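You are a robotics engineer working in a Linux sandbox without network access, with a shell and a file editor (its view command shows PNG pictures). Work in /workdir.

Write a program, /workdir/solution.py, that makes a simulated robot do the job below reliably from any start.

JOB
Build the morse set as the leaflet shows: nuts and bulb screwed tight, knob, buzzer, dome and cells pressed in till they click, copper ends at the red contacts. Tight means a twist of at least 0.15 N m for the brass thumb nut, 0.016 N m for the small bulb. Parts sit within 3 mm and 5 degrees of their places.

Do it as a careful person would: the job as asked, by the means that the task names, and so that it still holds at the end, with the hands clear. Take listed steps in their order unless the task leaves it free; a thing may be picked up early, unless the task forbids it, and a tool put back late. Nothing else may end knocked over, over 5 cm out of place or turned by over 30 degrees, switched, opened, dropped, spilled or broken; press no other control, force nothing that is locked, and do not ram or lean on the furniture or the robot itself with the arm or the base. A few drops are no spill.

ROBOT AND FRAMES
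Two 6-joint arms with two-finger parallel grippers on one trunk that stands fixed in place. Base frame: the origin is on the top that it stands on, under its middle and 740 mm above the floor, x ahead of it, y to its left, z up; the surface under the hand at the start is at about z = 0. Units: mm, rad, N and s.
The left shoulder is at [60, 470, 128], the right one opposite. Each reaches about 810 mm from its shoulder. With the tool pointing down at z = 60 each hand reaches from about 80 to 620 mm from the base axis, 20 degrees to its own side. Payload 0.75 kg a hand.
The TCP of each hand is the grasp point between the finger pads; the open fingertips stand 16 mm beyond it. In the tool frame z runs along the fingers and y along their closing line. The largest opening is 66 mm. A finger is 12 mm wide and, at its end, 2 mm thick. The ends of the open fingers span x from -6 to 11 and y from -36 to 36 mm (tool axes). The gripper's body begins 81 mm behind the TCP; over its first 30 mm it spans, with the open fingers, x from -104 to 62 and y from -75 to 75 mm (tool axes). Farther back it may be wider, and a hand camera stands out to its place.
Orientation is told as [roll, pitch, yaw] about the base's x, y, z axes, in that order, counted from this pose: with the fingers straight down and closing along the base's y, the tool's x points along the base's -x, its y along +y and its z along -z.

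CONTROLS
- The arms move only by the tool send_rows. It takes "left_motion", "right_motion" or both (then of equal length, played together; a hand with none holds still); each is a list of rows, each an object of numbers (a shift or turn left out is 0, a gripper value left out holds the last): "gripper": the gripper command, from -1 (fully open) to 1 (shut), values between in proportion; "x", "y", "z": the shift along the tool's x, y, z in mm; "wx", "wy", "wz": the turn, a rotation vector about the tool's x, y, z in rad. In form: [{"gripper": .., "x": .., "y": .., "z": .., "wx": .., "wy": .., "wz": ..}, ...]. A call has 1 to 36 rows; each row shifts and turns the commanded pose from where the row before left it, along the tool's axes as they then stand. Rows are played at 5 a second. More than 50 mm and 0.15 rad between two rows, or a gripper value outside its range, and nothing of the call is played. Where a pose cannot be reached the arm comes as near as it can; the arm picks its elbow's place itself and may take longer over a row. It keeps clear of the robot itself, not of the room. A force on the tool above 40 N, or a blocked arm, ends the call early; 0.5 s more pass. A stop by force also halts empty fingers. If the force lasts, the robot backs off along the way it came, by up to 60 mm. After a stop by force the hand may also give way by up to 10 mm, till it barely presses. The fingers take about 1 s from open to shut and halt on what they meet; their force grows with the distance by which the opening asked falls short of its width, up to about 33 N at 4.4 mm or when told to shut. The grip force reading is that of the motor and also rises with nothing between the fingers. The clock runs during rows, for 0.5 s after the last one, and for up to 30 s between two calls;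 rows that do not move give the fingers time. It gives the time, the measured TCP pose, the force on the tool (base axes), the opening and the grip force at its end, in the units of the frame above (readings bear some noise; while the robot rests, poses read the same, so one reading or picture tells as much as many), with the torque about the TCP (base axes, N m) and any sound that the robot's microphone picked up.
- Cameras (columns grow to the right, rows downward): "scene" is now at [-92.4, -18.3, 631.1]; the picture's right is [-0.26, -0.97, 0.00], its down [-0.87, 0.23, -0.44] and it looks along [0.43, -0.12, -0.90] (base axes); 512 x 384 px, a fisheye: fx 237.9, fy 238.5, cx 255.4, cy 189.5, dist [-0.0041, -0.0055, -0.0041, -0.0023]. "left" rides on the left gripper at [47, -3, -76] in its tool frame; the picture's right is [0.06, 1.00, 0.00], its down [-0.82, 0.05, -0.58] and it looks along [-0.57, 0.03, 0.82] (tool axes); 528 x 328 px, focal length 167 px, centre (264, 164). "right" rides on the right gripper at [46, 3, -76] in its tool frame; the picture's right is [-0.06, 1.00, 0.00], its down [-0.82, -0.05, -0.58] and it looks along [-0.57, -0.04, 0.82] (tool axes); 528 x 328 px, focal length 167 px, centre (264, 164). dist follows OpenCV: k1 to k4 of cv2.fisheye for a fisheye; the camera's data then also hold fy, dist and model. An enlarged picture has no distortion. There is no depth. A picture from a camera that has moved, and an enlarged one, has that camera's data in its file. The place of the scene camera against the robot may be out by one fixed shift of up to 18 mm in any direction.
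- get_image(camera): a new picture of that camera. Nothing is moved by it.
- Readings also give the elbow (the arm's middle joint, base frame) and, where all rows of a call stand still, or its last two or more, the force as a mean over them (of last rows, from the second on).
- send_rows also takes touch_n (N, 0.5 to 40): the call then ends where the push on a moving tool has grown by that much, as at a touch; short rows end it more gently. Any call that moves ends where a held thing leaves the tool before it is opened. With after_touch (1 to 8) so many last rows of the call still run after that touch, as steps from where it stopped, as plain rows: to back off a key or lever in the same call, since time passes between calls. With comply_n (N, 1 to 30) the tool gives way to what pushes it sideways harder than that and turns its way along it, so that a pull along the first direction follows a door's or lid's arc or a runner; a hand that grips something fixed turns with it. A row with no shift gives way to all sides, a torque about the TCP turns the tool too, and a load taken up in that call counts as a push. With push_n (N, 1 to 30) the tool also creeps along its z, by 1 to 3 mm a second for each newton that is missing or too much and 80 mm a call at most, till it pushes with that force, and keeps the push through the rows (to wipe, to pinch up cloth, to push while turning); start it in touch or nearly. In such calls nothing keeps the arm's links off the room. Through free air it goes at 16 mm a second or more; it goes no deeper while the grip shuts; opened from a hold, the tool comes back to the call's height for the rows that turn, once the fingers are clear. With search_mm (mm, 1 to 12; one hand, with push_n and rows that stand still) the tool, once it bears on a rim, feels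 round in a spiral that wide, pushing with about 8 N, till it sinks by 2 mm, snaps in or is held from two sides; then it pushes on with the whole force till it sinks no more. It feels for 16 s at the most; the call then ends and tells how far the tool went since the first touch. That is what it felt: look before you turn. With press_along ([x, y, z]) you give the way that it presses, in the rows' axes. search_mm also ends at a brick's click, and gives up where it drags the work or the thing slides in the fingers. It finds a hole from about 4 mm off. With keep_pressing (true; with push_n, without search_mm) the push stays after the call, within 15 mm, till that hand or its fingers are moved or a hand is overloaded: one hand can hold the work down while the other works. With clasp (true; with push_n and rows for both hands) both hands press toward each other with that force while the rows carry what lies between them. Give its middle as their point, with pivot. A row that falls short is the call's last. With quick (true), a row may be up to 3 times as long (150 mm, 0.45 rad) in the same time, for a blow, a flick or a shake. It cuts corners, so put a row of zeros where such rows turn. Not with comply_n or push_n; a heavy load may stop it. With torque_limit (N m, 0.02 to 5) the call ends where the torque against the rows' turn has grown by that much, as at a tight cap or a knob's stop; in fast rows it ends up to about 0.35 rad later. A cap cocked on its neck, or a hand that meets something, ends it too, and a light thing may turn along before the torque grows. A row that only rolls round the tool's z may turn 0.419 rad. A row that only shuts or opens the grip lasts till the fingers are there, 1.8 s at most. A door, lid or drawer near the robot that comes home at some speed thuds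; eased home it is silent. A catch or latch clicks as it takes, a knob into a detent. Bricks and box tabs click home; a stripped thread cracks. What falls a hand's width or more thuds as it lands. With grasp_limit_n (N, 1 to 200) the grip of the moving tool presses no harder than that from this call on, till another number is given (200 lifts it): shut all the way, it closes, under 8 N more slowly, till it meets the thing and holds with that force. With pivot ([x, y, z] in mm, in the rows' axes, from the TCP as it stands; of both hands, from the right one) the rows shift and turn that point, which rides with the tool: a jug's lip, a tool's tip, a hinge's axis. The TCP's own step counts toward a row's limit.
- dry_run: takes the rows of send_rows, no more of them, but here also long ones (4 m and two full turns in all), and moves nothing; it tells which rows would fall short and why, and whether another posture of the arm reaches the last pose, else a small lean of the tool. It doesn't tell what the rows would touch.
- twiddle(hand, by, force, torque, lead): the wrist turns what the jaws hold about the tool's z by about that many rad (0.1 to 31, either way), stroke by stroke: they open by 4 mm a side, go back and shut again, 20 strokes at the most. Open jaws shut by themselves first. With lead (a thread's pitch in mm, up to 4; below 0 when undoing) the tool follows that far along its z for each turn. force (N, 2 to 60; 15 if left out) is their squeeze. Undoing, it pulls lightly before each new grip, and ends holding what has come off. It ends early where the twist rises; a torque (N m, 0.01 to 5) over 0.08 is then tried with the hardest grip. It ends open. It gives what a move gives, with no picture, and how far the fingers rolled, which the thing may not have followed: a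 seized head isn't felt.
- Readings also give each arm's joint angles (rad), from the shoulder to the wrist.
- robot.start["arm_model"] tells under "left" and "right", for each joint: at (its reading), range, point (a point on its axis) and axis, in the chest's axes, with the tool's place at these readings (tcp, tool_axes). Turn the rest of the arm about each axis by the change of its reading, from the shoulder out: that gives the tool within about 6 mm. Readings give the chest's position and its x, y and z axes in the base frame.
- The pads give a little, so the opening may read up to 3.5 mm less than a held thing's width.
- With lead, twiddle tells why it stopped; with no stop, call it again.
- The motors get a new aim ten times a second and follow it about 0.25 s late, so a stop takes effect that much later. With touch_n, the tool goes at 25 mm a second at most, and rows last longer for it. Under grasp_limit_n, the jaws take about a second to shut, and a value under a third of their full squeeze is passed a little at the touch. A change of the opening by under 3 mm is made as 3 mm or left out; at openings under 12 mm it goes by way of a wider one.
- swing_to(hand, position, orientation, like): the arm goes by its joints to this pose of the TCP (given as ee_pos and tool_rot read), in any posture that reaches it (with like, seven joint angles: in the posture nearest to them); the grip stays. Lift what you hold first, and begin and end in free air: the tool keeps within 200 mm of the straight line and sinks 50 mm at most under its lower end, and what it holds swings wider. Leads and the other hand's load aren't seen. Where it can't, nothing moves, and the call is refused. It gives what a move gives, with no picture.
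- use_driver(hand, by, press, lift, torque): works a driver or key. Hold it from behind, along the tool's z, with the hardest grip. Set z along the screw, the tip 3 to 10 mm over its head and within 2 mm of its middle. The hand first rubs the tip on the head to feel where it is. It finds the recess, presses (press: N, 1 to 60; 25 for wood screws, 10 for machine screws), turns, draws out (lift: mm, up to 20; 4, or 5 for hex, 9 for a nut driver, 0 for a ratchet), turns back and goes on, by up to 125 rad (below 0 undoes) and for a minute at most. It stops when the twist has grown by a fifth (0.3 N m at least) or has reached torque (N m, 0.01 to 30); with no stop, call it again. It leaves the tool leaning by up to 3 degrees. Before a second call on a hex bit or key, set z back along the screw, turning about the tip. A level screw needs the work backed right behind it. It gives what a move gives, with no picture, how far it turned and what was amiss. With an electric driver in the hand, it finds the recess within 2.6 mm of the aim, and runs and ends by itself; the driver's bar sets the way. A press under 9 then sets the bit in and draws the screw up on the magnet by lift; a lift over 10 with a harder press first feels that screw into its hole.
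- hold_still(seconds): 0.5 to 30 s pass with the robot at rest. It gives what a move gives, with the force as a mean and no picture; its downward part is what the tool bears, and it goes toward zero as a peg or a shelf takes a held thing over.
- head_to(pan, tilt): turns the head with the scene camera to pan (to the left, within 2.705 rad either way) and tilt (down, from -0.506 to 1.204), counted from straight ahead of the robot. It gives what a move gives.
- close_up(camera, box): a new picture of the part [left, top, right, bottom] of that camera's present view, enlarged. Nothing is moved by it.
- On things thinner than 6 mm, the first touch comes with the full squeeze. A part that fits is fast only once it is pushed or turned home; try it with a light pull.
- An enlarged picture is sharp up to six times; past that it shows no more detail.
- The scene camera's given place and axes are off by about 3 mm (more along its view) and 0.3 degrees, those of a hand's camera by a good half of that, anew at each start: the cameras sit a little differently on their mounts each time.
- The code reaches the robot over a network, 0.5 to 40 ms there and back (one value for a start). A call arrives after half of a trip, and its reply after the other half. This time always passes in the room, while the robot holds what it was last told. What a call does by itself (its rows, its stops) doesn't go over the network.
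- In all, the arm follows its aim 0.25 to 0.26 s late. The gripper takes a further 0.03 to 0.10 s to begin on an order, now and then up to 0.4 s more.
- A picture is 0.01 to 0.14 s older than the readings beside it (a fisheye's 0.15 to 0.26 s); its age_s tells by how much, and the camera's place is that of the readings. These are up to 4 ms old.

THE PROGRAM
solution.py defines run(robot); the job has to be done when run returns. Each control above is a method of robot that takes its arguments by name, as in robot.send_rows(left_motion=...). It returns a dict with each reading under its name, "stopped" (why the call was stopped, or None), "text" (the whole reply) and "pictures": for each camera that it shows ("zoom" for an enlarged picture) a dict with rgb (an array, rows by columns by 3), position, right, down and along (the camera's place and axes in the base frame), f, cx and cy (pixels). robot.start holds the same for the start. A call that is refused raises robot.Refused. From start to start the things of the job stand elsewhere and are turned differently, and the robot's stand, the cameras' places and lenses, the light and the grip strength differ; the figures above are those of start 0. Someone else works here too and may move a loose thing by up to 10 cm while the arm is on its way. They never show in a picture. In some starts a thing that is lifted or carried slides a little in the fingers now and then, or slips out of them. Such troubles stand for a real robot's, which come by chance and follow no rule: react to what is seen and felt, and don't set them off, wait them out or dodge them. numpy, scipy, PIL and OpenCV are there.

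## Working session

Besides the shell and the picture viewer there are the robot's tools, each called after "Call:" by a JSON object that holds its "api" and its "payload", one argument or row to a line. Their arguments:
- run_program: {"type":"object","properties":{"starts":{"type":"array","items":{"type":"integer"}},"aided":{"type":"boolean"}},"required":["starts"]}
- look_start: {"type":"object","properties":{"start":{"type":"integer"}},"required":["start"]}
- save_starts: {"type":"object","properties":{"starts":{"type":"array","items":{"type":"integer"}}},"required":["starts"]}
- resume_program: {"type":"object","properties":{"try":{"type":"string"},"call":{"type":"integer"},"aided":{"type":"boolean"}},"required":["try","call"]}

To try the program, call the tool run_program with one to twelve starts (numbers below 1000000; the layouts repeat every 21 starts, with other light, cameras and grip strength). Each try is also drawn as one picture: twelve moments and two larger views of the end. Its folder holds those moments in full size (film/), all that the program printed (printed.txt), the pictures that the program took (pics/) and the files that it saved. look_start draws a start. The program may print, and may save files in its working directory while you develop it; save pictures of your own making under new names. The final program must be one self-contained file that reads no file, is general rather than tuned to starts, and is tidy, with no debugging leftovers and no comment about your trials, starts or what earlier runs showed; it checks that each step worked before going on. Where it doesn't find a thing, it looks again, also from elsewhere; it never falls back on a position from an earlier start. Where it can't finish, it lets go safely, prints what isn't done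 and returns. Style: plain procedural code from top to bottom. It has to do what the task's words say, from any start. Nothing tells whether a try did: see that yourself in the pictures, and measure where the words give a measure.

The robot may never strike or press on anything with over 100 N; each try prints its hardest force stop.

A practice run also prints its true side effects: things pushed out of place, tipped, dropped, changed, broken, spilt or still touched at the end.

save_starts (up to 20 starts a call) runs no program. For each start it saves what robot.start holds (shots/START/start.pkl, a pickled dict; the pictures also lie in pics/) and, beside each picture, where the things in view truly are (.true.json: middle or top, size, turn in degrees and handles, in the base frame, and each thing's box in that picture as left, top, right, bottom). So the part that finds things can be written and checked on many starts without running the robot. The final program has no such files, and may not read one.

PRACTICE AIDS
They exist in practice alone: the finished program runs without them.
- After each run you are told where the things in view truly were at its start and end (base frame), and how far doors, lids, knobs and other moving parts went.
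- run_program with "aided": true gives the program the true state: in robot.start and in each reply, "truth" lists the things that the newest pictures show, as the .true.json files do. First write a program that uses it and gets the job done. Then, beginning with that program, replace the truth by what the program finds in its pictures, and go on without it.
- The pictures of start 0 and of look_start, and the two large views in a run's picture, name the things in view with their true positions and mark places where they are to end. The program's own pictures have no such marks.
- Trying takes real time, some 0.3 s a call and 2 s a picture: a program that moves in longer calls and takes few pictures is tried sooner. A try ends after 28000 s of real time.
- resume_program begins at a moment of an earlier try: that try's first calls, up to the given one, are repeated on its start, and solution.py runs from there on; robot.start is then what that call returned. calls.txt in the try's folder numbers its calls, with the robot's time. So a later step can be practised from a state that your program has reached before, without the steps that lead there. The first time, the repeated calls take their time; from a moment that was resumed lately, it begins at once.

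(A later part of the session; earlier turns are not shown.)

```bash
cd /workdir; cat dev/arm.py dev/see.py
```

```text
from shapes import *

# ---------------------------------------------------------------- the arms

HANDS = ('left', 'right')
JOINTS = [0, 1, 3, 4, 5, 6]
DOWN = np.diag([-1.0, 1.0, -1.0])
UP = np.array([0, 0, 1.0])
# How far each joint's command must run ahead of the joint while it turns backward, and forward (rad),
# and what the arm's weight adds to that as the shoulder leans out.
LEAD = np.array([[-2.3, -22.6, -15.1, -3.3, -3.8, -2.4], [2.3, -2.2, 0.1, 2.5, 2.7, 2.4]]) / 1000
SAG = np.array([[0, -21.4, 0, 0, 0, 0], [0, -8.7, 0, 0, 0, 0]]) / 1000
STIFFNESS = np.array([300, 300, 280, 30, 30, 8.2])  # N m for each radian that a command runs ahead

# How unsure things are at first: the joints' offsets, the step to the fingers, and the board's place.
DOUBT = np.r_[0.012, 0.012, 0.012, 0.04, 0.025, 0.02, [0.6] * 3, [0.004] * 3, 10, 10, 0.04]


class Trouble(Exception):
    """A step went wrong in a way that the step itself cannot mend."""


def read_pose(reading, hand):
    turn = Rotation.from_euler('xyz', reading[hand + '_tool_rot']).as_matrix()
    return pose(reading[hand + '_ee_pos'], turn @ DOWN)


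def raised(T, height):
    return pose(height * UP) @ T


def forward(arm, joints):
    """The tool's pose at these joint angles, and its step (in its own axes) for each radian of each joint."""
    T, axes, points = np.eye(4), [], []
    turns = Rotation.from_rotvec(arm['axes'] * (joints - arm['at'])[:, None]).as_matrix()
    for axis, point, turn in zip(arm['axes'], arm['points'], turns):
        axes.append(T[:3, :3] @ axis)
        points.append(apply(T, point))
        T = T @ pose(point - turn @ point, turn)
    T = T @ arm['tool']
    return T, np.column_stack([np.cross(axes, T[:3, 3] - np.array(points)) @ T[:3, :3], axes @ T[:3, :3]]).T


def solve_joints(arm, target, joints):
    for _ in range(40):
        T, J = forward(arm, joints)
        step = np.linalg.solve(J, gap(T, target))
        joints = joints + step / max(1, np.abs(step).max() / 0.3)
        if np.abs(step).max() < 1e-5:
            break
    return joints


def new_arm(robot, hand, scene):
    """The arm's model. Its errors are six joint offsets and a small step from the tool to the fingers."""
    start = robot.start
    model = start['arm_model'][hand]
    chest = pose(start['chest position'], np.transpose(start['chest axes']))
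    arm = {'robot': robot, 'hand': hand, 'scene': scene,
           'at': np.take(model['at'], JOINTS), 'range': np.take(model['range'], JOINTS, 0),
           'points': apply(chest, np.take(model['point'], JOINTS, 0)),
           'axes': unit(np.take(model['axis'], JOINTS, 0) @ chest[:3, :3].T),
           'tool': chest @ pose(model['tcp'], Rotation.from_matrix(np.transpose(model['tool_axes'])).as_matrix()),
           'errors': np.zeros(12), 'doubt': np.diag(DOUBT ** 2), 'calibrated': False,
           'held': None, 'errand': None, 'clicked': False}
    arm['spin'] = np.sign(arm['axes'][5] @ arm['tool'][:3, 2]) * np.eye(6)[5]  # the joints' step for a clockwise radian
    arm['lens'] = start['pictures'][hand]
    arm['read mount'] = arm['mount'] = inverse(arm['tool']) @ camera_pose(arm['lens'])
    take_reading(arm, start)
    after_stop(arm)
    return arm


def take_reading(arm, reading):
    hand = arm['hand']
    arm['joints'] = solve_joints(arm, read_pose(reading, hand), np.take(reading[hand + '_joint angles'], JOINTS))
    arm['width'], arm['force'] = reading[hand + '_width'], np.array(reading[hand + '_wrist_force'])
    arm['reading'] = reading


def hand_pose(arm, joints=None, errors=None):
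    """Where the fingers truly are."""
    joints = arm['joints'] if joints is None else joints
    errors = arm['errors'] if errors is None else errors
    return nudged(forward(arm, joints + errors[:6])[0], errors[6:12])


def joints_for(arm, target, near=None):
    """The joint readings that put the fingers at the target, with the elbow up."""
    if near is None:
        bearings = [np.arctan2(*(T[:3, 3] - arm['points'][0])[1::-1]) for T in (arm['tool'], target)]
        near = np.array([arm['at'][0] + arm['axes'][0, 2] * (bearings[1] - bearings[0]), 0.3, 1.4, 0, 1.4, 0])
        T, J = forward(arm, near)
        near[5] = gap(T, target)[5] * J[5, 5]
    joints = solve_joints(arm, target @ inverse(nudged(np.eye(4), arm['errors'][6:])), near) - arm['errors'][:6]
    joints[5] = (joints[5] + np.pi) % (2 * np.pi) - np.pi
    return joints


def within_reach(arm, target, joints, margin=0.0):
    """Whether these joint angles are allowed and do put the fingers at the target."""
    return (np.abs(gap(hand_pose(arm, joints), target)).max() < 0.05 and joints[2] > 0.1 + 4 * margin
            and (joints > arm['range'][:, 0] + margin).all() and (joints < arm['range'][:, 1] - margin).all())


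def aim_for(joints, side=0):
    """The command that keeps the joints here; side is 1 for a joint that turns forward, -1 backward, 0 at rest."""
    low, high = LEAD + SAG * np.sin(joints[1])
    return joints + (high + low + side * (high - low)) / 2


def command(arm, control, **arguments):
    reading = getattr(arm['robot'], control)(**arguments)
    take_reading(arm, reading)
    heard = reading['text'].partition('heard:')[2].partition('\n')[0]
    arm['clicked'] |= 'snap' in heard or 'click' in heard
    trace(arm, control, arguments, reading)
    return reading


def settle_aim(arm):
    """Makes the commanded pose known, and such that the arm rests without pushing; False if that is refused."""
    aim = aim_for(arm['joints'])
    T = forward(arm, aim)[0]
    position, turn = T[:3, 3].round(1), Rotation.from_matrix(T[:3, :3] @ DOWN).as_euler('xyz').round(3)
    try:
        command(arm, 'swing_to', hand=arm['hand'], position=position.tolist(), orientation=turn.tolist(),
                like=np.insert(aim, 2, 0).tolist())
    except arm['robot'].Refused as refusal:
        note('REFUSED', refusal)
        return False
    arm['aim'], arm['sent'] = aim, pose(position, Rotation.from_euler('xyz', turn).as_matrix() @ DOWN)
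    return True


def after_stop(arm):
    if not settle_aim(arm):
        arm['aim'], arm['sent'] = arm['joints'], forward(arm, arm['joints'])[0]


def as_row(step):
    return dict(zip(('x', 'y', 'z', 'wx', 'wy', 'wz'), np.asarray(step).tolist()))


def jaws(opening):
    return {'gripper': float(np.clip(1 - opening / 33, -1, 1))}


def send(arm, rows, **options):
    """Plays the rows. Only a stop on torque is expected; it makes the answer False."""
    for first in range(0, len(rows), 36):
        reading = command(arm, 'send_rows', **{arm['hand'] + '_motion': rows[first:first + 36]}, **options)
        if reading['stopped'] or 'out of reach' in reading['text']:
            after_stop(arm)
            if 'torque' in str(reading['stopped']) and 'torque_limit' in options:
                return False
            raise Trouble(reading['stopped'] or 'the arm could not get there')
    return True


def play(arm, aims, opening=None):
    """Sends the commanded joint angles through these values, one row for each."""
    rows, sent = [], arm['sent']
    for joints in aims:
        target = forward(arm, joints)[0]
        way = gap(sent, target)
        for left in range(int(max(np.linalg.norm(way[:3]) / 45, np.linalg.norm(way[3:]) / 0.14)) + 1, 0, -1):
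            way = gap(sent, target) / left
            way = np.r_[way[:3].round(1), way[3:].round(3)]
            rows.append(as_row(way))
            sent = nudged(sent, way)
    if opening is not None:
        rows[0].update(jaws(opening))
    arm['aim'], arm['sent'] = aims[-1], sent
    send(arm, rows)


def joint_path(arm, start, target, stride):
    """Joint angles along a straight line to the target, stride mm apart but closer at both ends."""
    goal = joints_for(arm, target)
    if not within_reach(arm, target, goal):
        raise Trouble('that is out of reach')
    origin = hand_pose(arm, start)[:3, 3]
    length = max(np.linalg.norm(target[:3, 3] - origin), 250 * np.abs(goal - start)[3:].max())
    count = int(length / stride) + 1
    speeds = np.minimum(1, (np.minimum(np.arange(count + 6), np.arange(count + 6)[::-1]) + 1) ** 1.5 * 2.5 / stride)
    if stride <= 2.5:
        speeds = np.ones(count)
    path = []
    for part in np.cumsum(speeds) / speeds.sum():
        between = start + part * (goal - start)
        T = hand_pose(arm, between)
        T[:3, 3] = origin + part * (target[:3, 3] - origin)
        path.append(joints_for(arm, T, between))
    return path


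def follow(arm, path, opening=None):
    """Takes the joints along the path, each commanded as far ahead as its friction needs."""
    path, aims = np.array([arm['joints'], *path]), []
    side = np.clip((arm['aim'] - aim_for(path[0])) / (aim_for(path[0], 1) - aim_for(path[0])), -1, 1)
    for joints, step in zip(path, [*np.diff(path, axis=0), np.zeros(6)]):
        side = np.clip(side + step / 0.0012, -1, 1)
        aims.append(aim_for(joints, side))
    play(arm, aims + [aims[-1], aim_for(path[-1])], opening)
    print(HANDS.index(arm['hand']), 1, len(path), int(arm['held'] is not None), *path[-1], *np.clip(path[-1] - path[max(0, len(path) - 5)], -0.005, 0.005), *side, *(aims[-1] - path[-1]), *(aim_for(path[-1]) - path[-1]), *(arm['joints'] - path[-1]), file=open('leads.txt', 'a'))  # DEV


def path_through(arm, start, legs):
    """Joint angles along straight legs, each a pose of the fingers and the length of a row."""
    path = [start]
    for target, stride in legs:
        path += joint_path(arm, path[-1], target, stride)
    return path[1:]


def move(arm, *legs, opening=None):
    follow(arm, path_through(arm, arm['joints'], legs), opening)


def miss(arm, target):
    """How far the hand is beside the target, and how far above it."""
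    error = hand_pose(arm)[:3, 3] - target[:3, 3]
    note('  error', error)
    return np.hypot(*error[:2]), error[2]


def home_in(arm, target, across, upright, tries=3):
    """Corrects the hand's place until it is so near the target (mm), or the tries are used up."""
    for _ in range(tries):
        beside, above = miss(arm, target)
        if beside < across and abs(above) < upright:
            break
        move(arm, (target, 1.5))


def press(arm, target, force):
    """Presses straight down at the target with about this force, without tilting the hand."""
    joints = joints_for(arm, target, arm['joints'])
    T, J = forward(arm, joints)
    torques = J[:3].T @ (T[:3, :3].T @ UP) * -force / 1000
    side = np.clip(3 * torques / np.abs(torques).max(), -1, 1)
    aim = aim_for(joints, side) + torques / STIFFNESS
    play(arm, [arm['aim'] + (aim - arm['aim']) * part for part in (0.25, 0.5, 0.75, 1, 1)])


def relax(arm):
    play(arm, [aim_for(arm['joints'])] * 2)


def set_fingers(arm, opening, **options):
    send(arm, [jaws(opening), {'x': 0}, {'x': 0}], **options)


def roll(arm, angle, rate, opening=None, about=None, **options):
    """Sets the fingers, then rolls the hand clockwise, about its own axis or a point; False if it stopped on torque."""
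    count = int(abs(angle) / rate) + 1
    step, pivot = round(angle / count, 3), np.zeros(3)
    if about is not None:
        pivot[:2] = apply(inverse(hand_pose(arm)), about)[:2].round(1)
        options['pivot'] = pivot.tolist()
    arm['sent'] = arm['sent'] @ pose(pivot, (0, 0, step * count)) @ pose(-pivot)
    arm['aim'] = solve_joints(arm, arm['sent'], arm['aim'] + arm['spin'] * angle)
    fingers = [] if opening is None else [jaws(opening)]
    return send(arm, fingers + [{'wz': step}] * count, **options)


def twist(arm):
    """The clockwise torque of the last joint's motor (N m)."""
    return STIFFNESS[5] * arm['spin'] @ (arm['aim'] - arm['joints'])


def pointing_down(position, yaw=0.0, pitch=0.0):
    """A hand's pose, turned by yaw about the vertical and then by pitch about its closing line."""
    return pose(position, Rotation.from_euler('ZY', (yaw, pitch)).as_matrix() @ DOWN)


# DEV
LOG = []
def note(*a):
    if not LOG: LOG.append(open('log.txt', 'w'))
    print(*[np.round(x, 2).tolist() if isinstance(x, np.ndarray) else round(x, 3) if isinstance(x, float) else x for x in a], file=LOG[0], flush=True)
CALLS = [0]
def trace(arm, control, arguments, reading):
    CALLS[0] += 1
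    keys = [l for l in reading['text'].split('\n') if not l.startswith(('time', 'left_', 'right_', 'chest', 'head', 'left joints', 'right joints'))]
    n = len(arguments.get(arm['hand'] + '_motion', []))
    note('   #%d' % CALLS[0], arm['hand'][0], control, n, {k: v for k, v in arguments.items() if 'motion' not in k and k not in ('hand', 'like', 'position', 'orientation')} or '', 't', reading['time'], hand_pose(arm)[:3, 3], 'w', arm['width'], 'F', arm['force'], *keys)
# END
from arm import *

# ---------------------------------------------------------------- looking with a hand's camera


def scatter(mm, degrees):
    """The covariance of a pose that is unsure by so much along and about its axes."""
    return np.diag(np.r_[np.broadcast_to(mm, 3), np.radians(np.broadcast_to(degrees, 3))] ** 2)


def camera_at(arm):
    return hand_pose(arm) @ arm['mount']


def photograph(arm, points=None, margin=8):
    """A picture from the hand: the whole view, or the part of it that holds these points."""
    if points is None:
        picture = arm['robot'].get_image(camera=arm['hand'])['pictures'][arm['hand']]
    else:
        lens = arm['lens']
        size = np.array(lens['rgb'].shape[1::-1])
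        pixels = np.clip(project(lens, apply(inverse(camera_at(arm)), points)), 0, size)
        half = size / 2 * np.clip(((np.ptp(pixels, axis=0) + 2 * margin) / size).max(), 0.22, 0.9)
        middle = np.clip((pixels.min(0) + pixels.max(0)) / 2, half, size - half)
        window = np.r_[middle - half, middle + half].round().astype(int).tolist()
        picture = arm['robot'].close_up(camera=arm['hand'], box=window)['pictures']['zoom']
    CALLS[0] += 1  # DEV
    arm['joints'] = solve_joints(arm, camera_pose(picture) @ inverse(arm['read mount']), arm['joints'])
    return picture


def corners_of(shape, T):
    return apply(T, np.concatenate([s['corners'] for s in shape]))


def hand_bodies(arm, with_part=True):
    """The fingers and what they hold, as the camera sees them."""
    to_camera = inverse(arm['mount'])
    if arm['held'] is None:
        return [(finger_shape(arm['width']), to_camera)]
    name, T = arm['held']
    return [(finger_shape(arm['width'] + 1), to_camera)] + [(SHAPES[kind(name)], to_camera @ T)] * with_part


def kind(name):
    return name.split()[0]


def find_mount(arm):
    """Finds where the camera sits, from the open fingers in its picture."""
    fingers, guess = finger_shape(arm['width']), inverse(arm['read mount'])
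    pictures = [photograph(arm), photograph(arm, apply(hand_pose(arm), [(0, -45, 16), (0, 45, 16), (0, 0, -10)]))]
    fits = [fit_shape(pictures, fingers, guess, scatter(3, 0.15), start=nudged(guess, np.r_[shift, 0, 0, 0]))
            for shift in [(0, 0, 0), (3, 0, -2), (-3, 0, 2), (2, 0, 3), (-2, 0, -3)]]
    T, share, _ = max(fits, key=lambda fit: fit[1])
    note('mount', gap(guess, T), [round(f[1], 2) for f in fits])
    snap('mount', pictures[1], [(fingers, T)])
    if share > 0.8:
        arm['mount'] = inverse(T)
    return share > 0.8


def board_pose(place):
    return pose((place[0], place[1], 0), (0, 0, place[2]))


def with_fitted(scene, T):
    """The parts that are on the board so far, when the board has this pose."""
    return [(SHAPES[kind(name)], T @ seat) for name, seat in scene['fitted'].items()]


def look_at_board(arm, pictures, drift, search=0, also=()):
    """The board's pose as these pictures show it, or None.

    The arm's errors and the board's place (x, y, turn) are estimated together, as in a Kalman filter;
    drift is how far the board may have gone since the last look (mm, degrees)."""
    scene = arm['scene']
    state = np.r_[arm['errors'], scene['place']]

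    def expected(x):
        return inverse(hand_pose(arm, errors=x[:12]) @ arm['mount']) @ board_pose(x[12:])

    guess = expected(state)
    slopes = np.column_stack([gap(guess, expected(state + 1e-5 * step)) / 1e-5 for step in np.eye(15)])
    doubt = arm['doubt'] + np.diag(np.r_[np.zeros(12), drift[0], drift[0], np.radians(drift[1])] ** 2)
    to_board = carried(arm['mount'] @ guess)
    spread = slopes @ doubt @ slopes.T + to_board @ scatter(0.3, 0.15) @ to_board.T

    def hiding(T):
        return hand_bodies(arm) + with_fitted(scene, T) + [(shape, T @ seat) for shape, seat in also]

    T = guess
    if search:
        turns = [pose(rotation=guess[:3, 2] * angle) @ guess for angle in (-0.09, -0.045, 0, 0.045, 0.09)]
        T = max((slide_shape(pictures[0], BOARD, turn, search, hiding(turn)) for turn in turns), key=lambda s: s[1])[0]
        T = fit_shape(pictures[:1], BOARD, guess, spread, hiding(T), (6, 5, 4, 3, 2), T)[0]
    T, share, information = fit_shape(pictures, BOARD, guess, spread, hiding(T), (4, 2.5, 1.5, 0.8, 0.8), T)
    note('board', share, gap(guess, T) * [1, 1, 1, 57.3, 57.3, 57.3], 'sd', np.sqrt(np.diag(np.linalg.inv(information + np.linalg.inv(spread)))) * [1, 1, 1, 57.3, 57.3, 57.3])
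    snap('board', pictures[0], [(BOARD, T)], hiding(T))
    if share < 0.7:
        return None
    gain = doubt @ slopes.T @ np.linalg.inv(spread)
    state = state + gain @ gap(guess, T)
    arm['doubt'] = doubt - gain @ (spread - np.linalg.inv(np.linalg.inv(spread) + information)) @ gain.T
    arm['errors'], scene['place'] = state[:12], state[12:]
    note('  errors', np.degrees(state[:6]), state[6:9], np.degrees(state[9:12]), state[12:14], np.degrees(state[14]))
    return camera_at(arm) @ T


def track_board(arm, pictures, also=()):
    for drift, search in (((1.0, 0.4), 0), ((10, 3), 24)):
        board = look_at_board(arm, pictures, drift, search, also)
        if board is not None:
            return board
    raise Trouble('the board is not where it was')


def floor_at(material, height):
    return [box(material, (-1000, 1000), (-1000, 1000), (height - 1, height), trust=0)]


def look_at_part(arm, pictures, name, expected, spread, around=(), search=0, reaches=(3, 2, 1, 0.6, 0.6)):
    """A part's pose and the share of its outline that these pictures show; around lists what else is there."""
    to_camera = inverse(camera_at(arm))
    shape, guess = SHAPES[kind(name)], to_camera @ expected
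    others = hand_bodies(arm, False) + [(body, to_camera @ T) for body, T in around]
    T = guess
    if search:
        pixels = search * pictures[0]['f'] / np.linalg.norm(guess[:3, 3])
        T = slide_shape(pictures[0], shape, guess, pixels, others, max(1.5, pixels / 16))[0]
    T, share, information = fit_shape(pictures, shape, guess, spread, others, reaches, T)
    note(name, share, gap(guess, T) * [1, 1, 1, 57.3, 57.3, 57.3], 'sd', np.sqrt(np.diag(np.linalg.inv(information + np.linalg.inv(spread)))) * [1, 1, 1, 57.3, 57.3, 57.3])
    snap(name, pictures[-1], [(shape, T)], others)
    return camera_at(arm) @ T, share


# DEV
SNAPS = [0]
def snap(tag, picture, bodies=(), others=()):
    import os
    os.makedirs('snap', exist_ok=True)
    im = cv2.resize(picture['rgb'], None, fx=1.5, fy=1.5, interpolation=cv2.INTER_CUBIC)
    for i, (sh, T) in enumerate(bodies):
        for p in outline(picture, sh, T, [b for j, b in enumerate(bodies) if j != i] + list(others))['pixels']:
            x, y = (p * 1.5).astype(int); im[y, x] = [(0, 255, 255), (255, 0, 255), (0, 255, 0)][i % 3]
    SNAPS[0] += 1
    cv2.putText(im, '%d %s' % (SNAPS[0], tag), (4, 16), 0, 0.55, (255, 255, 0), 1)
    cv2.imwrite('snap/%03d.jpg' % SNAPS[0], im[..., ::-1], [cv2.IMWRITE_JPEG_QUALITY, 93, cv2.IMWRITE_JPEG_SAMPLING_FACTOR, cv2.IMWRITE_JPEG_SAMPLING_FACTOR_444])
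    note('      snap', SNAPS[0], tag)
# END
```

```bash
cd /workdir; cat dev/find.py dev/plan.py
```

```text
from see import *

# ---------------------------------------------------------------- finding things on the table

GRID = 2.0
TABLE = np.stack(np.meshgrid(np.arange(-60, 520, GRID), np.arange(-560, 560, GRID), indexing='ij'), -1)


def likeness(colours):
    """How much each colour looks like each material, from 0 to 1."""
    def features(rgb):
        return np.log(rgb + 20) @ np.array([[0.15, 1, 0], [0.15, -1, 0.8], [0.15, 0, -0.8]])

    a, b = features(colours.astype(np.float32)), features(PALETTE)
    distance = (a ** 2).sum(-1)[..., None] - 2 * a @ b.T + (b ** 2).sum(-1)
    weights = np.exp(-distance / 0.04)
    weights[..., [DARK, BLACK]] = weights[..., [DARK, BLACK]].max(-1, keepdims=True)
    return (weights / np.maximum(weights.max(-1, keepdims=True), 0.05)).astype(np.float32)


def margin_in(picture, points):
    """How many pixels inside the picture's border these points lie."""
    pixels = project(picture, apply(inverse(picture['pose']), points))
    return np.minimum(pixels, picture['rgb'].shape[1::-1] - pixels).min(-1), pixels


def top_view(pictures, height):
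    """The materials at this height, seen from straight above; later pictures cover earlier ones."""
    points = np.concatenate([TABLE, np.full_like(TABLE[..., :1], height)], -1)
    view = np.zeros(points.shape, np.float32)
    for picture in pictures:
        margin, pixels = margin_in(picture, points)
        view[margin > 2] = colours_at(picture, pixels)[margin > 2]
    return likeness(view)


def stencils(shape, rest):
    """For each material a filter that answers to the shape from above, and against more of the same around it."""
    half = int(np.linalg.norm(corners_of(shape, rest)[:, :2], axis=1).max() / GRID) + 6
    steps = np.arange(-half, half + 1) * GRID
    flat = np.stack(np.meshgrid(steps, steps, indexing='ij'), -1).reshape(-1, 2)
    depth, material, _ = cast_rays([(shape, pose((0, 0, -5000)) @ rest)], np.column_stack([flat / 5000, -np.ones(len(flat))]))
    material, inside = material.reshape(2 * half + 1, -1), np.isfinite(depth).reshape(2 * half + 1, -1).astype(np.uint8)
    counts = np.bincount(material[material != ANY])
    band = cv2.dilate(inside, np.ones((9, 9))) > cv2.dilate(inside, np.ones((3, 3)))
    filters = {m: (material == m) / np.sqrt(counts[m]) / np.sqrt(counts).sum() for m in np.flatnonzero(counts > 0.02 * counts.sum())}
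    filters[counts.argmax()] = filters[counts.argmax()] - 0.7 * band / band.sum()
    return filters


def candidates(view, shape, rest, turns, count, allowed=True):
    """The places and turns at which the top view looks most like the shape."""
    filters, scores = stencils(shape, rest), []
    for turn in turns:
        score = 0
        for material, stencil in filters.items():
            middle = (len(stencil) - 1) / 2
            spin = cv2.getRotationMatrix2D((middle, middle), np.degrees(turn), 1)
            score = score + cv2.filter2D(view[..., material], -1, cv2.warpAffine(stencil, spin, stencil.shape),
                                         borderType=cv2.BORDER_CONSTANT)
        scores.append(score)
    best, which = np.max(scores, 0) * allowed, np.argmax(scores, 0)
    found = []
    for _ in range(count):
        cell = np.unravel_index(best.argmax(), best.shape)
        found.append((best[cell], pose((*TABLE[cell], 0), (0, 0, turns[which[cell]])) @ rest))
        best[np.linalg.norm(TABLE - TABLE[cell], axis=-1) < 20] = -1
    return found


def agreement(picture, shape, T, others):
    """How far the picture shows the shape's colours where it should."""
    pixels = project(picture, apply(T, np.concatenate([s['corners'] for s in shape])))
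    spots = np.stack(np.meshgrid(*np.linspace(pixels.min(0), pixels.max(0), 40).T), -1)
    _, material, owner = cast_rays([(shape, T), *others], rays_at(picture, spots.reshape(-1, 2)))
    own = np.isin(owner, [id(s) for s in shape]) & (material != ANY)
    alike = likeness(colours_at(picture, spots)).reshape(len(own), -1)
    return alike[own, material[own]].mean() if own.any() else 0.0


def confirm(pictures, shape, guess, around, height_doubt=2):
    """Fits a candidate in the picture that shows it best; gives its merit and its pose."""
    picture = max(pictures, key=lambda p: min(margin_in(p, corners_of(shape, guess))[0].min(), 5) * p['f'])
    to_camera = inverse(picture['pose'])
    others = [(body, to_camera @ T) for body, T in around]
    level = carried(pose(rotation=guess[:3, :3]))
    T = slide_shape(picture, shape, to_camera @ guess, 6, others, 1.0)[0]
    T, share, _ = fit_shape([picture], shape, to_camera @ guess, level @ scatter((10, 10, height_doubt), (0.3, 0.3, 8)) @ level.T,
                            others, (4, 3, 2, 1.5), T)
    return share * agreement(picture, shape, T, others), picture['pose'] @ T


def heading(T):
    return np.arctan2(T[1, 0], T[0, 0])


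def upright(T):
    return pose(T[:3, 3], (0, 0, heading(T)))


def clearance(bodies, others):
    """About how near the edges and middles of these bodies come to the others; below 0 they overlap."""
    points = np.concatenate([apply(T, np.r_[s['points'][::3], [s['middle']]]) for shape, T in bodies for s in shape])
    least = 30.0
    for shape, T in others:
        local = apply(inverse(T), points)
        for s in shape:
            near = local[np.linalg.norm(local - s['middle'], axis=1) < s['radius'] + least]
            if len(near):
                least = min(least, (near @ s['planes'][:, :3].T + s['planes'][:, 3]).max(1).min())
    return least


def on_board(scene, T):
    return (np.abs(apply(inverse(board_pose(scene['place'])), T[:3, 3])[:2]) < (124, 84)).all()


def obstacles(scene, apart_from=None):
    board = board_pose(scene['place'])
    return ([(BARE_BOARD, board), (LEAFLET, scene['leaflet'])] + with_fitted(scene, board)
            + [(SHAPES[thing['kind']], thing['pose']) for thing in scene['loose'] if thing is not apart_from])


def scene_pictures(robot):
    """Three enlarged pictures from the head that cover the work's part of the table."""
    robot.head_to(pan=0, tilt=1.2)
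    whole, pictures = robot.get_image(camera='scene')['pictures']['scene'], []
    for y in (260, -290, 0):
        ray = apply(inverse(camera_pose(whole)), (170, y, 10))
        middle = whole['f'] * np.arctan2(np.hypot(*ray[:2]), ray[2]) * unit(ray[:2]) + (whole['cx'], whole['cy'])
        window = np.r_[middle - 70, middle + 70].round().astype(int).tolist()
        pictures.append(robot.close_up(camera='scene', box=window)['pictures']['zoom'])
        pictures[-1]['pose'] = camera_pose(pictures[-1])
    CALLS[0] += 5  # DEV
    return pictures


def find_board(scene, pictures):
    """Finds the board and the leaflet. The board's apparent size tells how high the camera truly is."""
    guesses = candidates(top_view(pictures, BOARD_TOP), BARE_BOARD, np.eye(4), np.radians(np.arange(0, 360, 5)), 3)
    merit, board = max((confirm(pictures, BARE_BOARD, T, [], 12) for _, T in guesses), key=lambda found: found[0])
    note('scene board', merit, board[:3, 3], np.degrees(heading(board)))
    if merit < 0.5:
        return False
    for picture in pictures:
        picture['pose'] = raised(picture['pose'], -board[2, 3])
    scene['place'] = np.r_[board[:2, 3], heading(board)]
    scene['leaflet'] = candidates(top_view(pictures, 0), LEAFLET_FOOT, np.eye(4), np.radians(np.arange(-40, 41, 2)), 1)[0][1]
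    return True


def find_parts(scene, pictures, wanted):
    """Adds to the loose parts those of the wanted kinds that these pictures show."""
    behind = apply(inverse(scene['leaflet']), np.concatenate([TABLE, 0 * TABLE[..., :1]], -1))
    allowed = (behind[..., 0] < 0) | (np.abs(behind[..., 1]) > 260)
    for middle, radius in ROBOT_FEET:
        allowed &= np.linalg.norm(TABLE - middle, axis=-1) > radius
    around, found, wanted = obstacles(scene), [], list(wanted)
    for sort in dict.fromkeys(wanted):
        shape, rest = SHAPES[sort], pose(PARTS[sort]['rest'] * UP)
        heights = corners_of(shape, rest)[:, 2]
        view = top_view(pictures, 0.7 * heights.max() + 0.3 * heights.min())
        turns = np.radians(np.arange(0, 360, PARTS[sort]['turn step']))
        for _, guess in candidates(view, shape, rest, turns, 12 if len(turns) == 1 else 5, allowed):
            if on_board(scene, guess):
                eye = pictures[-1]['pose'][:3, 3]
                guess[:3, 3] += (guess[:3, 3] - eye) * (BOARD_TOP - heights.min()) / (guess[2, 3] - eye[2])
            for flip in (0, np.pi)[:1 + (PARTS[sort]['alike'] == 1)]:
                found.append((*confirm(pictures, shape, guess @ pose(rotation=(0, 0, flip)), around), sort))
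    for merit, T, sort in sorted(found, key=lambda f: -f[0]):
        if merit > 0.4 and sort in wanted and clearance([(SHAPES[sort], T)], around) > -3:
            note('scene', sort, merit, T[:3, 3], np.degrees(heading(T)))
            scene['loose'].append({'kind': sort, 'pose': upright(T)})
            around.append((SHAPES[sort], T))
            wanted.remove(sort)
from find import *

# ---------------------------------------------------------------- choosing grasps and ways

RELAY = (12, -14)  # a free spot on the board, where a part can wait for the other hand or for a better grasp


def turned(T, angle):
    return T @ pose(rotation=(0, 0, angle))


def yaw_of(hand):
    return heading(hand @ pose(rotation=DOWN))


def safe_height(arm, held=None):
    """The height of the hand at which it and its load pass over everything."""
    bodies = [body for body in obstacles(arm['scene']) if body[0] is not LEAFLET]
    highest = max(42, *(corners_of(*body)[:, 2].max() for body in bodies))
    held = held or arm['held']
    return highest + 16 + max(16, corners_of(SHAPES[kind(held[0])], held[1])[:, 2].max() if held else 0)


def dry_run(arm, path):
    """Whether the robot can follow these joint angles without meeting itself."""
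    some = np.linspace(0, len(path) - 1, min(len(path), 30)).round().astype(int)
    poses = [arm['sent']] + [forward(arm, aim_for(path[k]))[0] for k in some]
    rows = [as_row(gap(a, b)) for a, b in zip(poses, poses[1:])]
    CALLS[0] += 1  # DEV
    try:
        text = arm['robot'].dry_run(**{arm['hand'] + '_motion': rows})['text']
    except arm['robot'].Refused as refusal:
        note('dry run refused', refusal)
        return False
    if 'fall short' in text: note('   dry run', text[:300].replace('\n', ' '))  # DEV
    return 'fall short' not in text


def route(arm, target, height, then=()):
    """Joint angles up to this height, across and down to the target, and on through the poses of then; or None."""
    here = hand_pose(arm)
    start, end = (raised(T, max(0, height - T[2, 3])) for T in (here, target))
    ways = [[]]
    if np.linalg.norm(here[:2, 3] - target[:2, 3]) < 25 and np.abs(gap(here, target)[3:]).max() < 0.3:
        start, end = raised(here, max(0, target[2, 3] - here[2, 3])), target
    else:
        middle = (start[:3, 3] + end[:3, 3]) / 2
        out = np.r_[max(middle[0], 200), middle[1:]]
        ways += [[pointing_down(out)], [pose(out, start[:3, :3]), pose(out, end[:3, :3])]]
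    for way in ways:
        stops = [(start, 12)] + [(T, 35) for T in [*way, end]] + [(target, 10)]
        legs = [leg for leg, last in zip(stops, [(here,)] + stops) if np.abs(gap(last[0], leg[0])).max() > 1e-3]
        try:
            path = path_through(arm, arm['joints'], legs or [(target, 2)])
            more = [joint_path(arm, path[-1], T, 30)[-1] for T in then]
        except Trouble:
            continue
        if dry_run(arm, path[::len(path) // 20 + 1] + path[-1:] + more):
            return path
    return None


def travel(arm, target, opening=None):
    settle_aim(arm)
    path = route(arm, target, safe_height(arm))
    if path is None:
        raise Trouble('there is no way there')
    follow(arm, path, opening)


def park(arm):
    spot = pointing_down((290, 480 if arm['hand'] == 'left' else -480, 230))
    if np.linalg.norm(hand_pose(arm)[:3, 3] - spot[:3, 3]) > 30:
        travel(arm, spot)


def awkwardness(arm, T, opening, around, preferred):
    """How poorly this pose suits the hand; infinite where it is out of reach or too close to something."""
    height = max(0, safe_height(arm) + 12 - T[2, 3])
    joints = [joints_for(arm, U) for U in (T, raised(T, height))]
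    if not all(within_reach(arm, U, q, 0.05) for U, q in zip((T, raised(T, height)), joints)):
        return np.inf
    room = clearance([(finger_shape(opening) + GRIPPER_BODY, T)], around)
    yaw = np.angle(np.exp(1j * (yaw_of(T) - preferred)))
    return np.inf if room < 1 else abs(yaw) + 0.4 * max(0, 7 - room) + 3 * max(0, 0.7 - joints[0][2])


def workable(arm, T):
    """Whether the hand can get to this pose and has some room around it."""
    around = [pose((x, y, 0)) @ T for x, y in ((6, 0), (0, 6), (-6, 0), (0, -6))]
    return route(arm, raised(T, 30), safe_height(arm) + 12, around) is not None


def plan_transfer(arms, thing, goal, pitches, preferred):
    """The best way to take the thing to the goal: an arm, its grasp, and the thing's poses at both ends; or None."""
    part = PARTS[thing['kind']]
    around = obstacles(arms[0]['scene'], thing)
    turns = 2 * np.pi * np.arange(part['alike']) / part['alike']
    for pitch in pitches:
        options = []
        for arm in arms:
            for flip in (0, np.pi)[:1 + (part['alike'] == 1)]:
                grasp = pointing_down((part['along'], 0, part['tips']), flip, pitch) @ pose((-part['aside'], 0, -16))
                ends = []
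                for T, yaw in ((thing['pose'], preferred), (goal, 1.0 * (part['fix'] == 'screw'))):
                    T = pose(T[:3, 3]) if len(turns) > 2 else T
                    costs = [(awkwardness(arm, turned(T, a) @ grasp, part['open'], around, yaw), turned(T, a)) for a in turns]
                    ends.append(sorted((c for c in costs if c[0] < np.inf), key=lambda c: c[0]))
                if all(ends):
                    options.append((ends[0][0][0] + ends[1][0][0], arm, grasp, ends))
        for _, arm, grasp, ends in sorted(options, key=lambda option: option[0]):
            park(*(other for other in arms if other is not arm))
            chosen = [next((T for _, T in end if workable(arm, T @ grasp)), None) for end in ends]
            if all(T is not None for T in chosen):
                return arm, grasp, *chosen
    return None
```

```bash
cd /workdir; cat dev/job.py
```

```text
from plan import *

# ---------------------------------------------------------------- getting ready


def survey(arms):
    """Finds the board and the loose parts anew, with both arms out of the way."""
    robot, scene = arms[0]['robot'], arms[0]['scene']
    for arm in arms:
        park(arm)
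    pictures = scene_pictures(robot)
    for p in pictures: snap('scene', p)  # DEV
    if not find_board(scene, pictures):
        raise Trouble('the board is not in sight')
    wanted = [name for name in SEATS if name not in scene['fitted']][any(arm['held'] for arm in arms):]
    scene['loose'] = []
    find_parts(scene, pictures, map(kind, wanted))


def calibrate(arm):
    """Learns the arm's errors from views of the board with the hand turned four ways."""
    side, seen = 1 if arm['hand'] == 'left' else -1, 0
    for x, y, z, yaw in ((-40, 0, 20, 0), (-30, 10, 10, -1.4), (-40, 30, 10, 1.2), (20, 20, 2, -2.4)):
        spot = apply(board_pose(arm['scene']['place']), (x * side, y, safe_height(arm) + z))
        path = route(arm, pointing_down(spot, yaw * side), safe_height(arm))
        if path is not None:
            follow(arm, path, 66)
            if seen:
                seen += look_at_board(arm, [photograph(arm)], (0.1, 0.05)) is not None
            elif find_mount(arm):
                seen += look_at_board(arm, [photograph(arm)], (10, 2), 24) is not None
    if seen < 2:
        raise Trouble('the hand does not see the board')
    arm['calibrated'] = True


def take_over(arms, arm):
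    for other in arms:
        if other is not arm:
            park(other)
    if not arm['calibrated']:
        calibrate(arm)


# ---------------------------------------------------------------- taking a part


def surroundings(scene, thing=None):
    return obstacles(scene, thing) + [(floor_at('grey', 0), np.eye(4))]


def locate(arm, thing, search):
    """Measures where a loose part lies; tells how far that is from where it was thought to be."""
    shape, guess = SHAPES[thing['kind']], thing['pose']
    picture = photograph(arm, corners_of(shape, guess), 8 + 1.2 * search)
    spread = scatter((2 + search, 2 + search, search / 8), (0.3, 0.3, 2 + search / 6))
    T, share = look_at_part(arm, [picture], thing['kind'], guess, spread, surroundings(arm['scene'], thing), search)
    if share < 0.5:
        raise Trouble('the %s is not where it was' % thing['kind'])
    bottom = corners_of(shape, T)[:, 2].min()
    grounds = [BOARD_TOP] if on_board(arm['scene'], T) else [0, TRAY_FLOOR, STRIP_REST]
    drop = min((bottom - ground for ground in grounds), key=abs)
    T = raised(T, -drop if abs(drop) < 3.5 else 0)
    thing['pose'] = upright(T) if PARTS[thing['kind']]['alike'] <= 2 else pose(T[:3, 3], guess[:3, :3])
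    return np.linalg.norm(T[:3, 3] - guess[:3, 3])


def check_grip(arm):
    name = arm['held'][0]
    if abs(arm['width'] - PARTS[kind(name)]['width']) > 3:
        arm['held'] = None
        raise Trouble('the %s is not in the fingers' % kind(name))


def measure_held(arm, pictures, around, loosely):
    """Measures how the part sits in the fingers, where it may have slid or tilted."""
    name, held = arm['held']
    about_tips = carried(pose((-3, 0, -16)) @ held)
    fits = []
    for mm, degrees, reaches in (((0.5, 0.25, 0.3), (0.3, 0.4, 0.3), (1, 0.6, 0.5)),
                                 ((2, 0.3, 2), (0.4, 4, 0.4), (3, 2, 1, 0.6, 0.6)))[:1 + loosely]:
        spread = about_tips @ scatter(mm, degrees) @ about_tips.T
        T, share = look_at_part(arm, pictures, name, hand_pose(arm) @ held, spread, around, 0, reaches)
        fits.append((share - 0.03 * len(fits), T))
    share, T = max(fits, key=lambda fit: fit[0])
    if share < 0.5:
        raise Trouble('the %s does not sit in the fingers as it should' % kind(name))
    arm['held'] = name, inverse(hand_pose(arm)) @ T
    note('  held', arm['held'][1][:3, 3], np.degrees(Rotation.from_matrix(arm['held'][1][:3, :3] @ DOWN).as_euler('xyz')))


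def close_on(arm, name, T, grasp):
    """Lowers the open fingers around the part that lies at this pose, and shuts them."""
    target = T @ grasp
    move(arm, (raised(target, 19), 2), (target, 2))
    home_in(arm, target, 1.0, 1.2)
    if np.hypot(*miss(arm, target)) > 3:
        raise Trouble('the fingers do not get down around the %s' % kind(name))
    relax(arm)
    held = inverse(hand_pose(arm)) @ T
    set_fingers(arm, 0, grasp_limit_n=PARTS[kind(name)]['squeeze'])
    held[1, 3] = 0
    arm['held'] = name, held
    check_grip(arm)


def plan_errand(arms, name, thing, attempt):
    """Chooses an arm and a grasp that take the thing to its seat, or else to the relay spot."""
    board = board_pose(arms[0]['scene']['place'])
    spot = pose((*RELAY, BOARD_TOP - corners_of(SHAPES[kind(name)], np.eye(4))[:, 2].min()), SEATS[name][:3, :3])
    for seat, pitches in ((SEATS[name], [0]), (spot, (0, -0.3, 0.3, -0.55, 0.55))):
        plan = plan_transfer(arms, thing, board @ seat, pitches, 1.1 * attempt)
        if plan:
            arm, grasp, thing['pose'], goal = plan
            note('PLAN', name, arm['hand'], 'direct' if seat is not spot else 'relay', np.degrees([yaw_of(thing['pose'] @ grasp), yaw_of(goal @ grasp)]))
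            return arm, {'thing': thing, 'grasp': grasp, 'seat': inverse(board) @ goal, 'direct': seat is not spot,
                         'setbacks': 0}
    raise Trouble('no hand can take the %s where it lies' % kind(name))


def fetch(arms, name, attempt):
    """Picks up a loose part of this kind; gives the arm that holds it."""
    scene = arms[0]['scene']
    things = [thing for thing in scene['loose'] if thing['kind'] == kind(name)]
    if not things:
        raise Trouble('no %s is in sight' % kind(name))
    thing = min(things, key=lambda t: np.linalg.norm(t['pose'][:2, 3] - scene['place'][:2]))
    for _ in range(4):
        arm, errand = plan_errand(arms, name, thing, attempt)
        take_over(arms, arm)
        travel(arm, raised(thing['pose'] @ errand['grasp'], 55), 66)
        if locate(arm, thing, 25) < 12:
            break
    else:
        raise Trouble('the %s does not stay put' % kind(name))
    move(arm, (raised(thing['pose'] @ errand['grasp'], 22), 10), opening=PARTS[kind(name)]['open'])
    locate(arm, thing, 3)
    close_on(arm, name, thing['pose'], errand['grasp'])
    scene['loose'] = [other for other in scene['loose'] if other is not thing]
    arm['errand'], arm['clicked'], here = errand, False, hand_pose(arm)
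    move(arm, (raised(here, 18), 2.5), (raised(here, max(30, safe_height(arm) - here[2, 3])), 10))
    check_grip(arm)
    return arm


# ---------------------------------------------------------------- fitting a part


def sight(arm, seat, loosely=False):
    """Measures the board and the held part; gives the seat's pose."""
    check_grip(arm)
    name, held = arm['held']
    shape, scene = SHAPES[kind(name)], arm['scene']
    both = np.r_[corners_of(shape, hand_pose(arm) @ held), corners_of(shape, board_pose(scene['place']) @ seat)]
    pictures = [photograph(arm), photograph(arm, both)]
    board = track_board(arm, pictures)
    measure_held(arm, pictures, [(BOARD, board)] + with_fitted(scene, board), loosely)
    note('  off seat', gap(board @ seat, hand_pose(arm) @ arm['held'][1]) * [1, 1, 1, 57.3, 57.3, 57.3])
    return board @ seat


def holding_at(arm, T, height):
    """The hand's pose that has the held part so far above this pose."""
    return raised(T @ inverse(arm['held'][1]), height)


def way_in(sort):
    """The steps into the seat, as shifts along the part and heights.

    A cell first lowers its flat end between the walls, using the room beside its nub, and then slides back."""
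    entry, stop = PARTS[sort]['entry'], PARTS[sort]['stop']
    if sort == 'cell':
        return [[(1, entry + 2.5), (1, 12)], [(-0.4, 11.5), (0, stop)]]
    return [[(0, entry + 2.5), (0, max(entry - 6, stop))]] + [[(0, stop)]] * (entry - 6 > stop)


def lower(arm, goal, steps):
    """Lowers the held part step by step; False if something holds it up."""
    for legs in steps:
        targets = [holding_at(arm, goal @ pose((shift, 0, 0)), height) for shift, height in legs]
        move(arm, *[(target, 1.4) for target in targets])
        if miss(arm, targets[-1])[1] > 3.5:
            return False
    return True


def put_on(arm, seat, steps):
    """Brings the held part over its seat and lowers it; gives the seat's pose."""
    hover, stop = steps[0][0][1] + 3.5, steps[-1][-1][1]
    travel(arm, holding_at(arm, board_pose(arm['scene']['place']) @ seat, hover + 7))
    for _ in range(6):
        goal = sight(arm, seat, True)
        move(arm, (holding_at(arm, goal @ pose((steps[0][0][0], 0, 0)), hover), 1.5))
        goal = sight(arm, seat)
        if lower(arm, goal, steps):
            goal = sight(arm, seat, True)
            off = (hand_pose(arm) @ arm['held'][1] - goal)[:3, 3]
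            if np.hypot(*off[:2]) < 2 and off[2] < stop + 2.5:
                return goal
        move(arm, (holding_at(arm, goal, hover + 6), 2.5))
    raise Trouble('the %s does not go on' % kind(arm['held'][0]))


def let_go(arm, opening):
    relax(arm)
    set_fingers(arm, opening)
    arm['held'] = None
    move(arm, (raised(hand_pose(arm), 24), 4))


def press_home(arm, goal):
    name, target = arm['held'][0], holding_at(arm, goal, 0)
    for force in (5, 10, 16, 22, 28):
        if not arm['clicked']:
            press(arm, target, force)
    if not arm['clicked']:
        arm['held'] = None
        raise Trouble('the %s does not click in' % kind(name))


def look_at_fitted(arm, name, seat, height):
    """The seat's pose, and the step from it to the part (None if unseen), which should stand so high above it."""
    shape, scene = SHAPES[kind(name)], arm['scene']
    above = raised(seat, height)
    pictures = [photograph(arm), photograph(arm, corners_of(shape, board_pose(scene['place']) @ above), 14)]
    board = track_board(arm, pictures, [(shape, above)])
    T, share = look_at_part(arm, pictures, name, board @ above, scatter((1.5, 1.5, 2), 1.5),
                            [(BOARD, board)] + with_fitted(scene, board))
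    note('  fitted', gap(board @ seat, T) * [1, 1, 1, 57.3, 57.3, 57.3])
    return board @ seat, gap(board @ seat, T) if share > 0.55 else None


# ---------------------------------------------------------------- screwing a part down


def stroke_range(arm):
    """The yaws between which the hand can roll here, from counterclockwise to clockwise."""
    yaw, limits = yaw_of(hand_pose(arm)), []
    for way in (1, -1):
        for limit in way * np.arange(2.4, -1, -0.4):
            path = [arm['joints'] + arm['spin'] * angle for angle in np.linspace(0, yaw - limit, 8)]
            if abs(path[-1][5]) < 2.9 and dry_run(arm, path):
                limits.append(limit)
                break
    if len(limits) < 2 or limits[0] - limits[1] < 0.7:
        raise Trouble('the hand has no room to turn')
    note('strokes', yaw, limits)
    return limits


def regrip(arm, name, height, yaw, aside):
    """Opens, rolls back, looks, and brings the open fingers around the part again; gives its axis and its height."""
    part = PARTS[kind(name)]
    relax(arm)
    roll(arm, yaw_of(hand_pose(arm)) - yaw, 0.4, part['width'] + 11)
    settle_aim(arm)
    goal, off = look_at_fitted(arm, name, SEATS[name], max(0, height - 0.5))
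    if off is None:
        raise Trouble('the %s is not in its place' % kind(name))
    home_in(arm, pointing_down(goal[:3, 3] + (part['tips'] - 0.5) * UP, yaw) @ pose((-aside, 0, -16)), 0.9, 1.3)
    return goal[:3, 3], off[2]


def stroke(arm, angle, rate, axis, home):
    """Shuts the fingers and turns; a little off the axis, which works against the creeping of the light board."""
    free = roll(arm, angle, rate, 0, axis + np.clip((home - axis) / 6, -0.6, 0.6), torque_limit=0.11)
    note('  stroke', 'twist', twist(arm), free, arm['scene']['place'])
    return free


def screw_nut(arm, name, height, first, last, home):
    """Runs the nut down until it resists, then tightens it in small steps until the wrist feels enough twist."""
    for _ in range(int(70 / (first - last)) + 2):
        axis, height = regrip(arm, name, height, first, 1)
        if stroke(arm, first - last, 0.25 if height > 2.5 else 0.13, axis, home) and twist(arm) < 0.17:
            continue
        axis, height = regrip(arm, name, height, min(first, last + 2), 3.5)
        if height < 2.5:
            set_fingers(arm, 0)
            press(arm, hand_pose(arm), 6)
            for _ in range(8):
                roll(arm, 0.08, 0.1, about=axis)
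                note('    twist', twist(arm), arm['width'], arm['reading'][arm['hand'] + '_moment'])
                if twist(arm) > NUT_TWIST:
                    return
    raise Trouble('the nut does not get tight')


def screw_bulb(arm, name, height, first, last, home):
    """Turns the bulb with a light grip until it is down and the fingers slide on the glass."""
    heights, stiff = [height], False
    for _ in range(int(40 / (first - last)) + 3):
        axis, height = regrip(arm, name, heights[-1], first, 1.5)
        earlier = heights[max(0, len(heights) - int(np.ceil(3 / (first - last))))]
        if stiff and height < 2.8 and earlier - height < 0.35:
            return
        heights.append(height)
        stiff = not stroke(arm, first - last, 0.25, axis, home) or twist(arm) > BULB_TWIST
    raise Trouble('the bulb does not get tight')


def screw_home(arm, goal):
    name, held = arm['held']
    height = (hand_pose(arm) @ held - goal)[2, 3]
    first, last = stroke_range(arm)
    if height > 3:
        press(arm, holding_at(arm, goal, min(height, PARTS[kind(name)]['stop'])), 2)
        roll(arm, yaw_of(hand_pose(arm)) - last, 0.2, about=goal[:3, 3])
    arm['held'] = None
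    (screw_bulb if name == 'bulb' else screw_nut)(arm, name, height, first, last, goal[:3, 3])


# ---------------------------------------------------------------- the job


def retake(arm, name):
    """Takes hold of a part again that was left on its seat; gives the seat's pose, or None if it is not there."""
    part, errand = PARTS[kind(name)], arm['errand']
    above = raised(board_pose(arm['scene']['place']) @ errand['seat'] @ errand['grasp'], part['stop'] + 22)
    travel(arm, above, part['open'])
    for height in (0, part['stop']):
        goal, off = look_at_fitted(arm, name, errand['seat'], height)
        if off is not None and np.hypot(*off[:2]) < 2.5 and np.abs(off[3:]).max() < 0.07:
            close_on(arm, name, goal @ pose(off[:3]), errand['grasp'])
            return goal
    arm['errand'] = None
    return None


def bring(arms, name, attempt):
    """Gets the part onto its seat, by way of the relay spot if need be; gives the arm that holds it, and the seat."""
    for arm in arms:
        if arm['errand'] and arm['errand']['direct'] and not arm['held']:
            goal = retake(arm, name)
            if goal is not None:
                return arm, goal
    for _ in range(4):
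        arm = next((arm for arm in arms if arm['held']), None) or fetch(arms, name, attempt)
        errand = arm['errand']
        if errand['direct']:
            return arm, put_on(arm, errand['seat'], way_in(kind(name)))
        errand['thing']['pose'] = put_on(arm, errand['seat'], [[(0, 2.5), (0, 0)]])
        let_go(arm, PARTS[kind(name)]['open'])
        arm['scene']['loose'].append(errand['thing'])
        arm['errand'] = None
    raise Trouble('no hand can bring the %s to its place' % kind(name))


def fit_part(arms, name, attempt):
    part = PARTS[kind(name)]
    arm, goal = bring(arms, name, attempt)
    if part['fix'] == 'press':
        press_home(arm, goal)
    if part['fix'] == 'screw':
        screw_home(arm, goal)
    let_go(arm, part['open'])
    seat = arm['errand']['seat']
    _, off = look_at_fitted(arm, name, seat, 0)
    if off is None or np.hypot(*off[:2]) > 2.5 or abs(off[2]) > 2.9 or np.abs(off[3:]).max() > 0.07:
        raise Trouble('the %s does not sit right' % kind(name))
    arm['scene']['fitted'][name], arm['errand'] = seat @ pose(off[:3] * (1, 1, 0)), None


def put_back(arm):
    """Lays the held part down where it was taken from."""
    name, source = arm['held'][0], arm['errand']['thing']['pose']
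    travel(arm, holding_at(arm, source, 20))
    move(arm, (holding_at(arm, source, 0), 2))
    let_go(arm, PARTS[kind(name)]['open'])
    arm['errand'] = None


def back_off(arms, patience):
    """Frees the hands after a trouble. A held part stays in the fingers, unless it has had too many setbacks."""
    for arm in arms:
        after_stop(arm)
        if arm['held'] and abs(arm['width'] - PARTS[kind(arm['held'][0])]['width']) > 3:
            arm['held'] = None
        if arm['held']:
            arm['errand']['setbacks'] += 1
            if arm['errand']['setbacks'] > patience:
                put_back(arm)
        elif hand_pose(arm)[2, 3] < safe_height(arm):
            let_go(arm, min(66, arm['width'] + 14))


def run(robot):
    scene = {'place': np.array([170.0, 0, -np.pi / 2]), 'leaflet': pose((400, 0, 0)), 'loose': [], 'fitted': {}}
    arms = [new_arm(robot, hand, scene) for hand in HANDS]
    build(arms)


def build(arms):
    scene = arms[0]['scene']
    for name in SEATS:
        if name in scene['fitted']: continue  # DEV
        dump(arms, name)  # DEV
        for attempt in range(ATTEMPTS):
            try:
                if attempt:
                    back_off(arms, 2)
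                if attempt or not scene['loose']:
                    survey(arms)
                fit_part(arms, name, attempt)
                break
            except Trouble as trouble:
                print('%s: %s' % (name, trouble))
                note('TROUBLE', name, trouble, 'call', CALLS[0])
        else:
            break
    finish(arms)


ATTEMPTS = 4


def finish(arms):
    """Lets go, takes the hands away, and tells what is left to do."""
    try:
        back_off(arms, 0)
        for arm in arms:
            park(arm)
    except Trouble as trouble:
        print('The hands are not parked: %s' % trouble)
    left = [name for name in SEATS if name not in arms[0]['scene']['fitted']]
    print('Not done: ' + ', '.join(left) if left else 'The morse set is built.')


# DEV
def dump(arms, tag):
    import pickle
    pickle.dump([{k: v for k, v in a.items() if k not in ('robot', 'reading')} | {'calls': CALLS[0]} for a in arms], open(tag.replace(' ', '') + '.pkl', 'wb'))
    note('STEP', tag, 'call', CALLS[0], 'time', arms[0]['reading']['time'], arms[1]['reading']['time'])
def load(robot, path):
    import pickle
    arms = pickle.load(open(path, 'rb'))
    for a in arms: a['robot'] = robot; a['reading'] = {'time': 0}; a.setdefault('errand', None)
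    CALLS[0] = arms[0].get('calls', 88)
    return arms
# END
```

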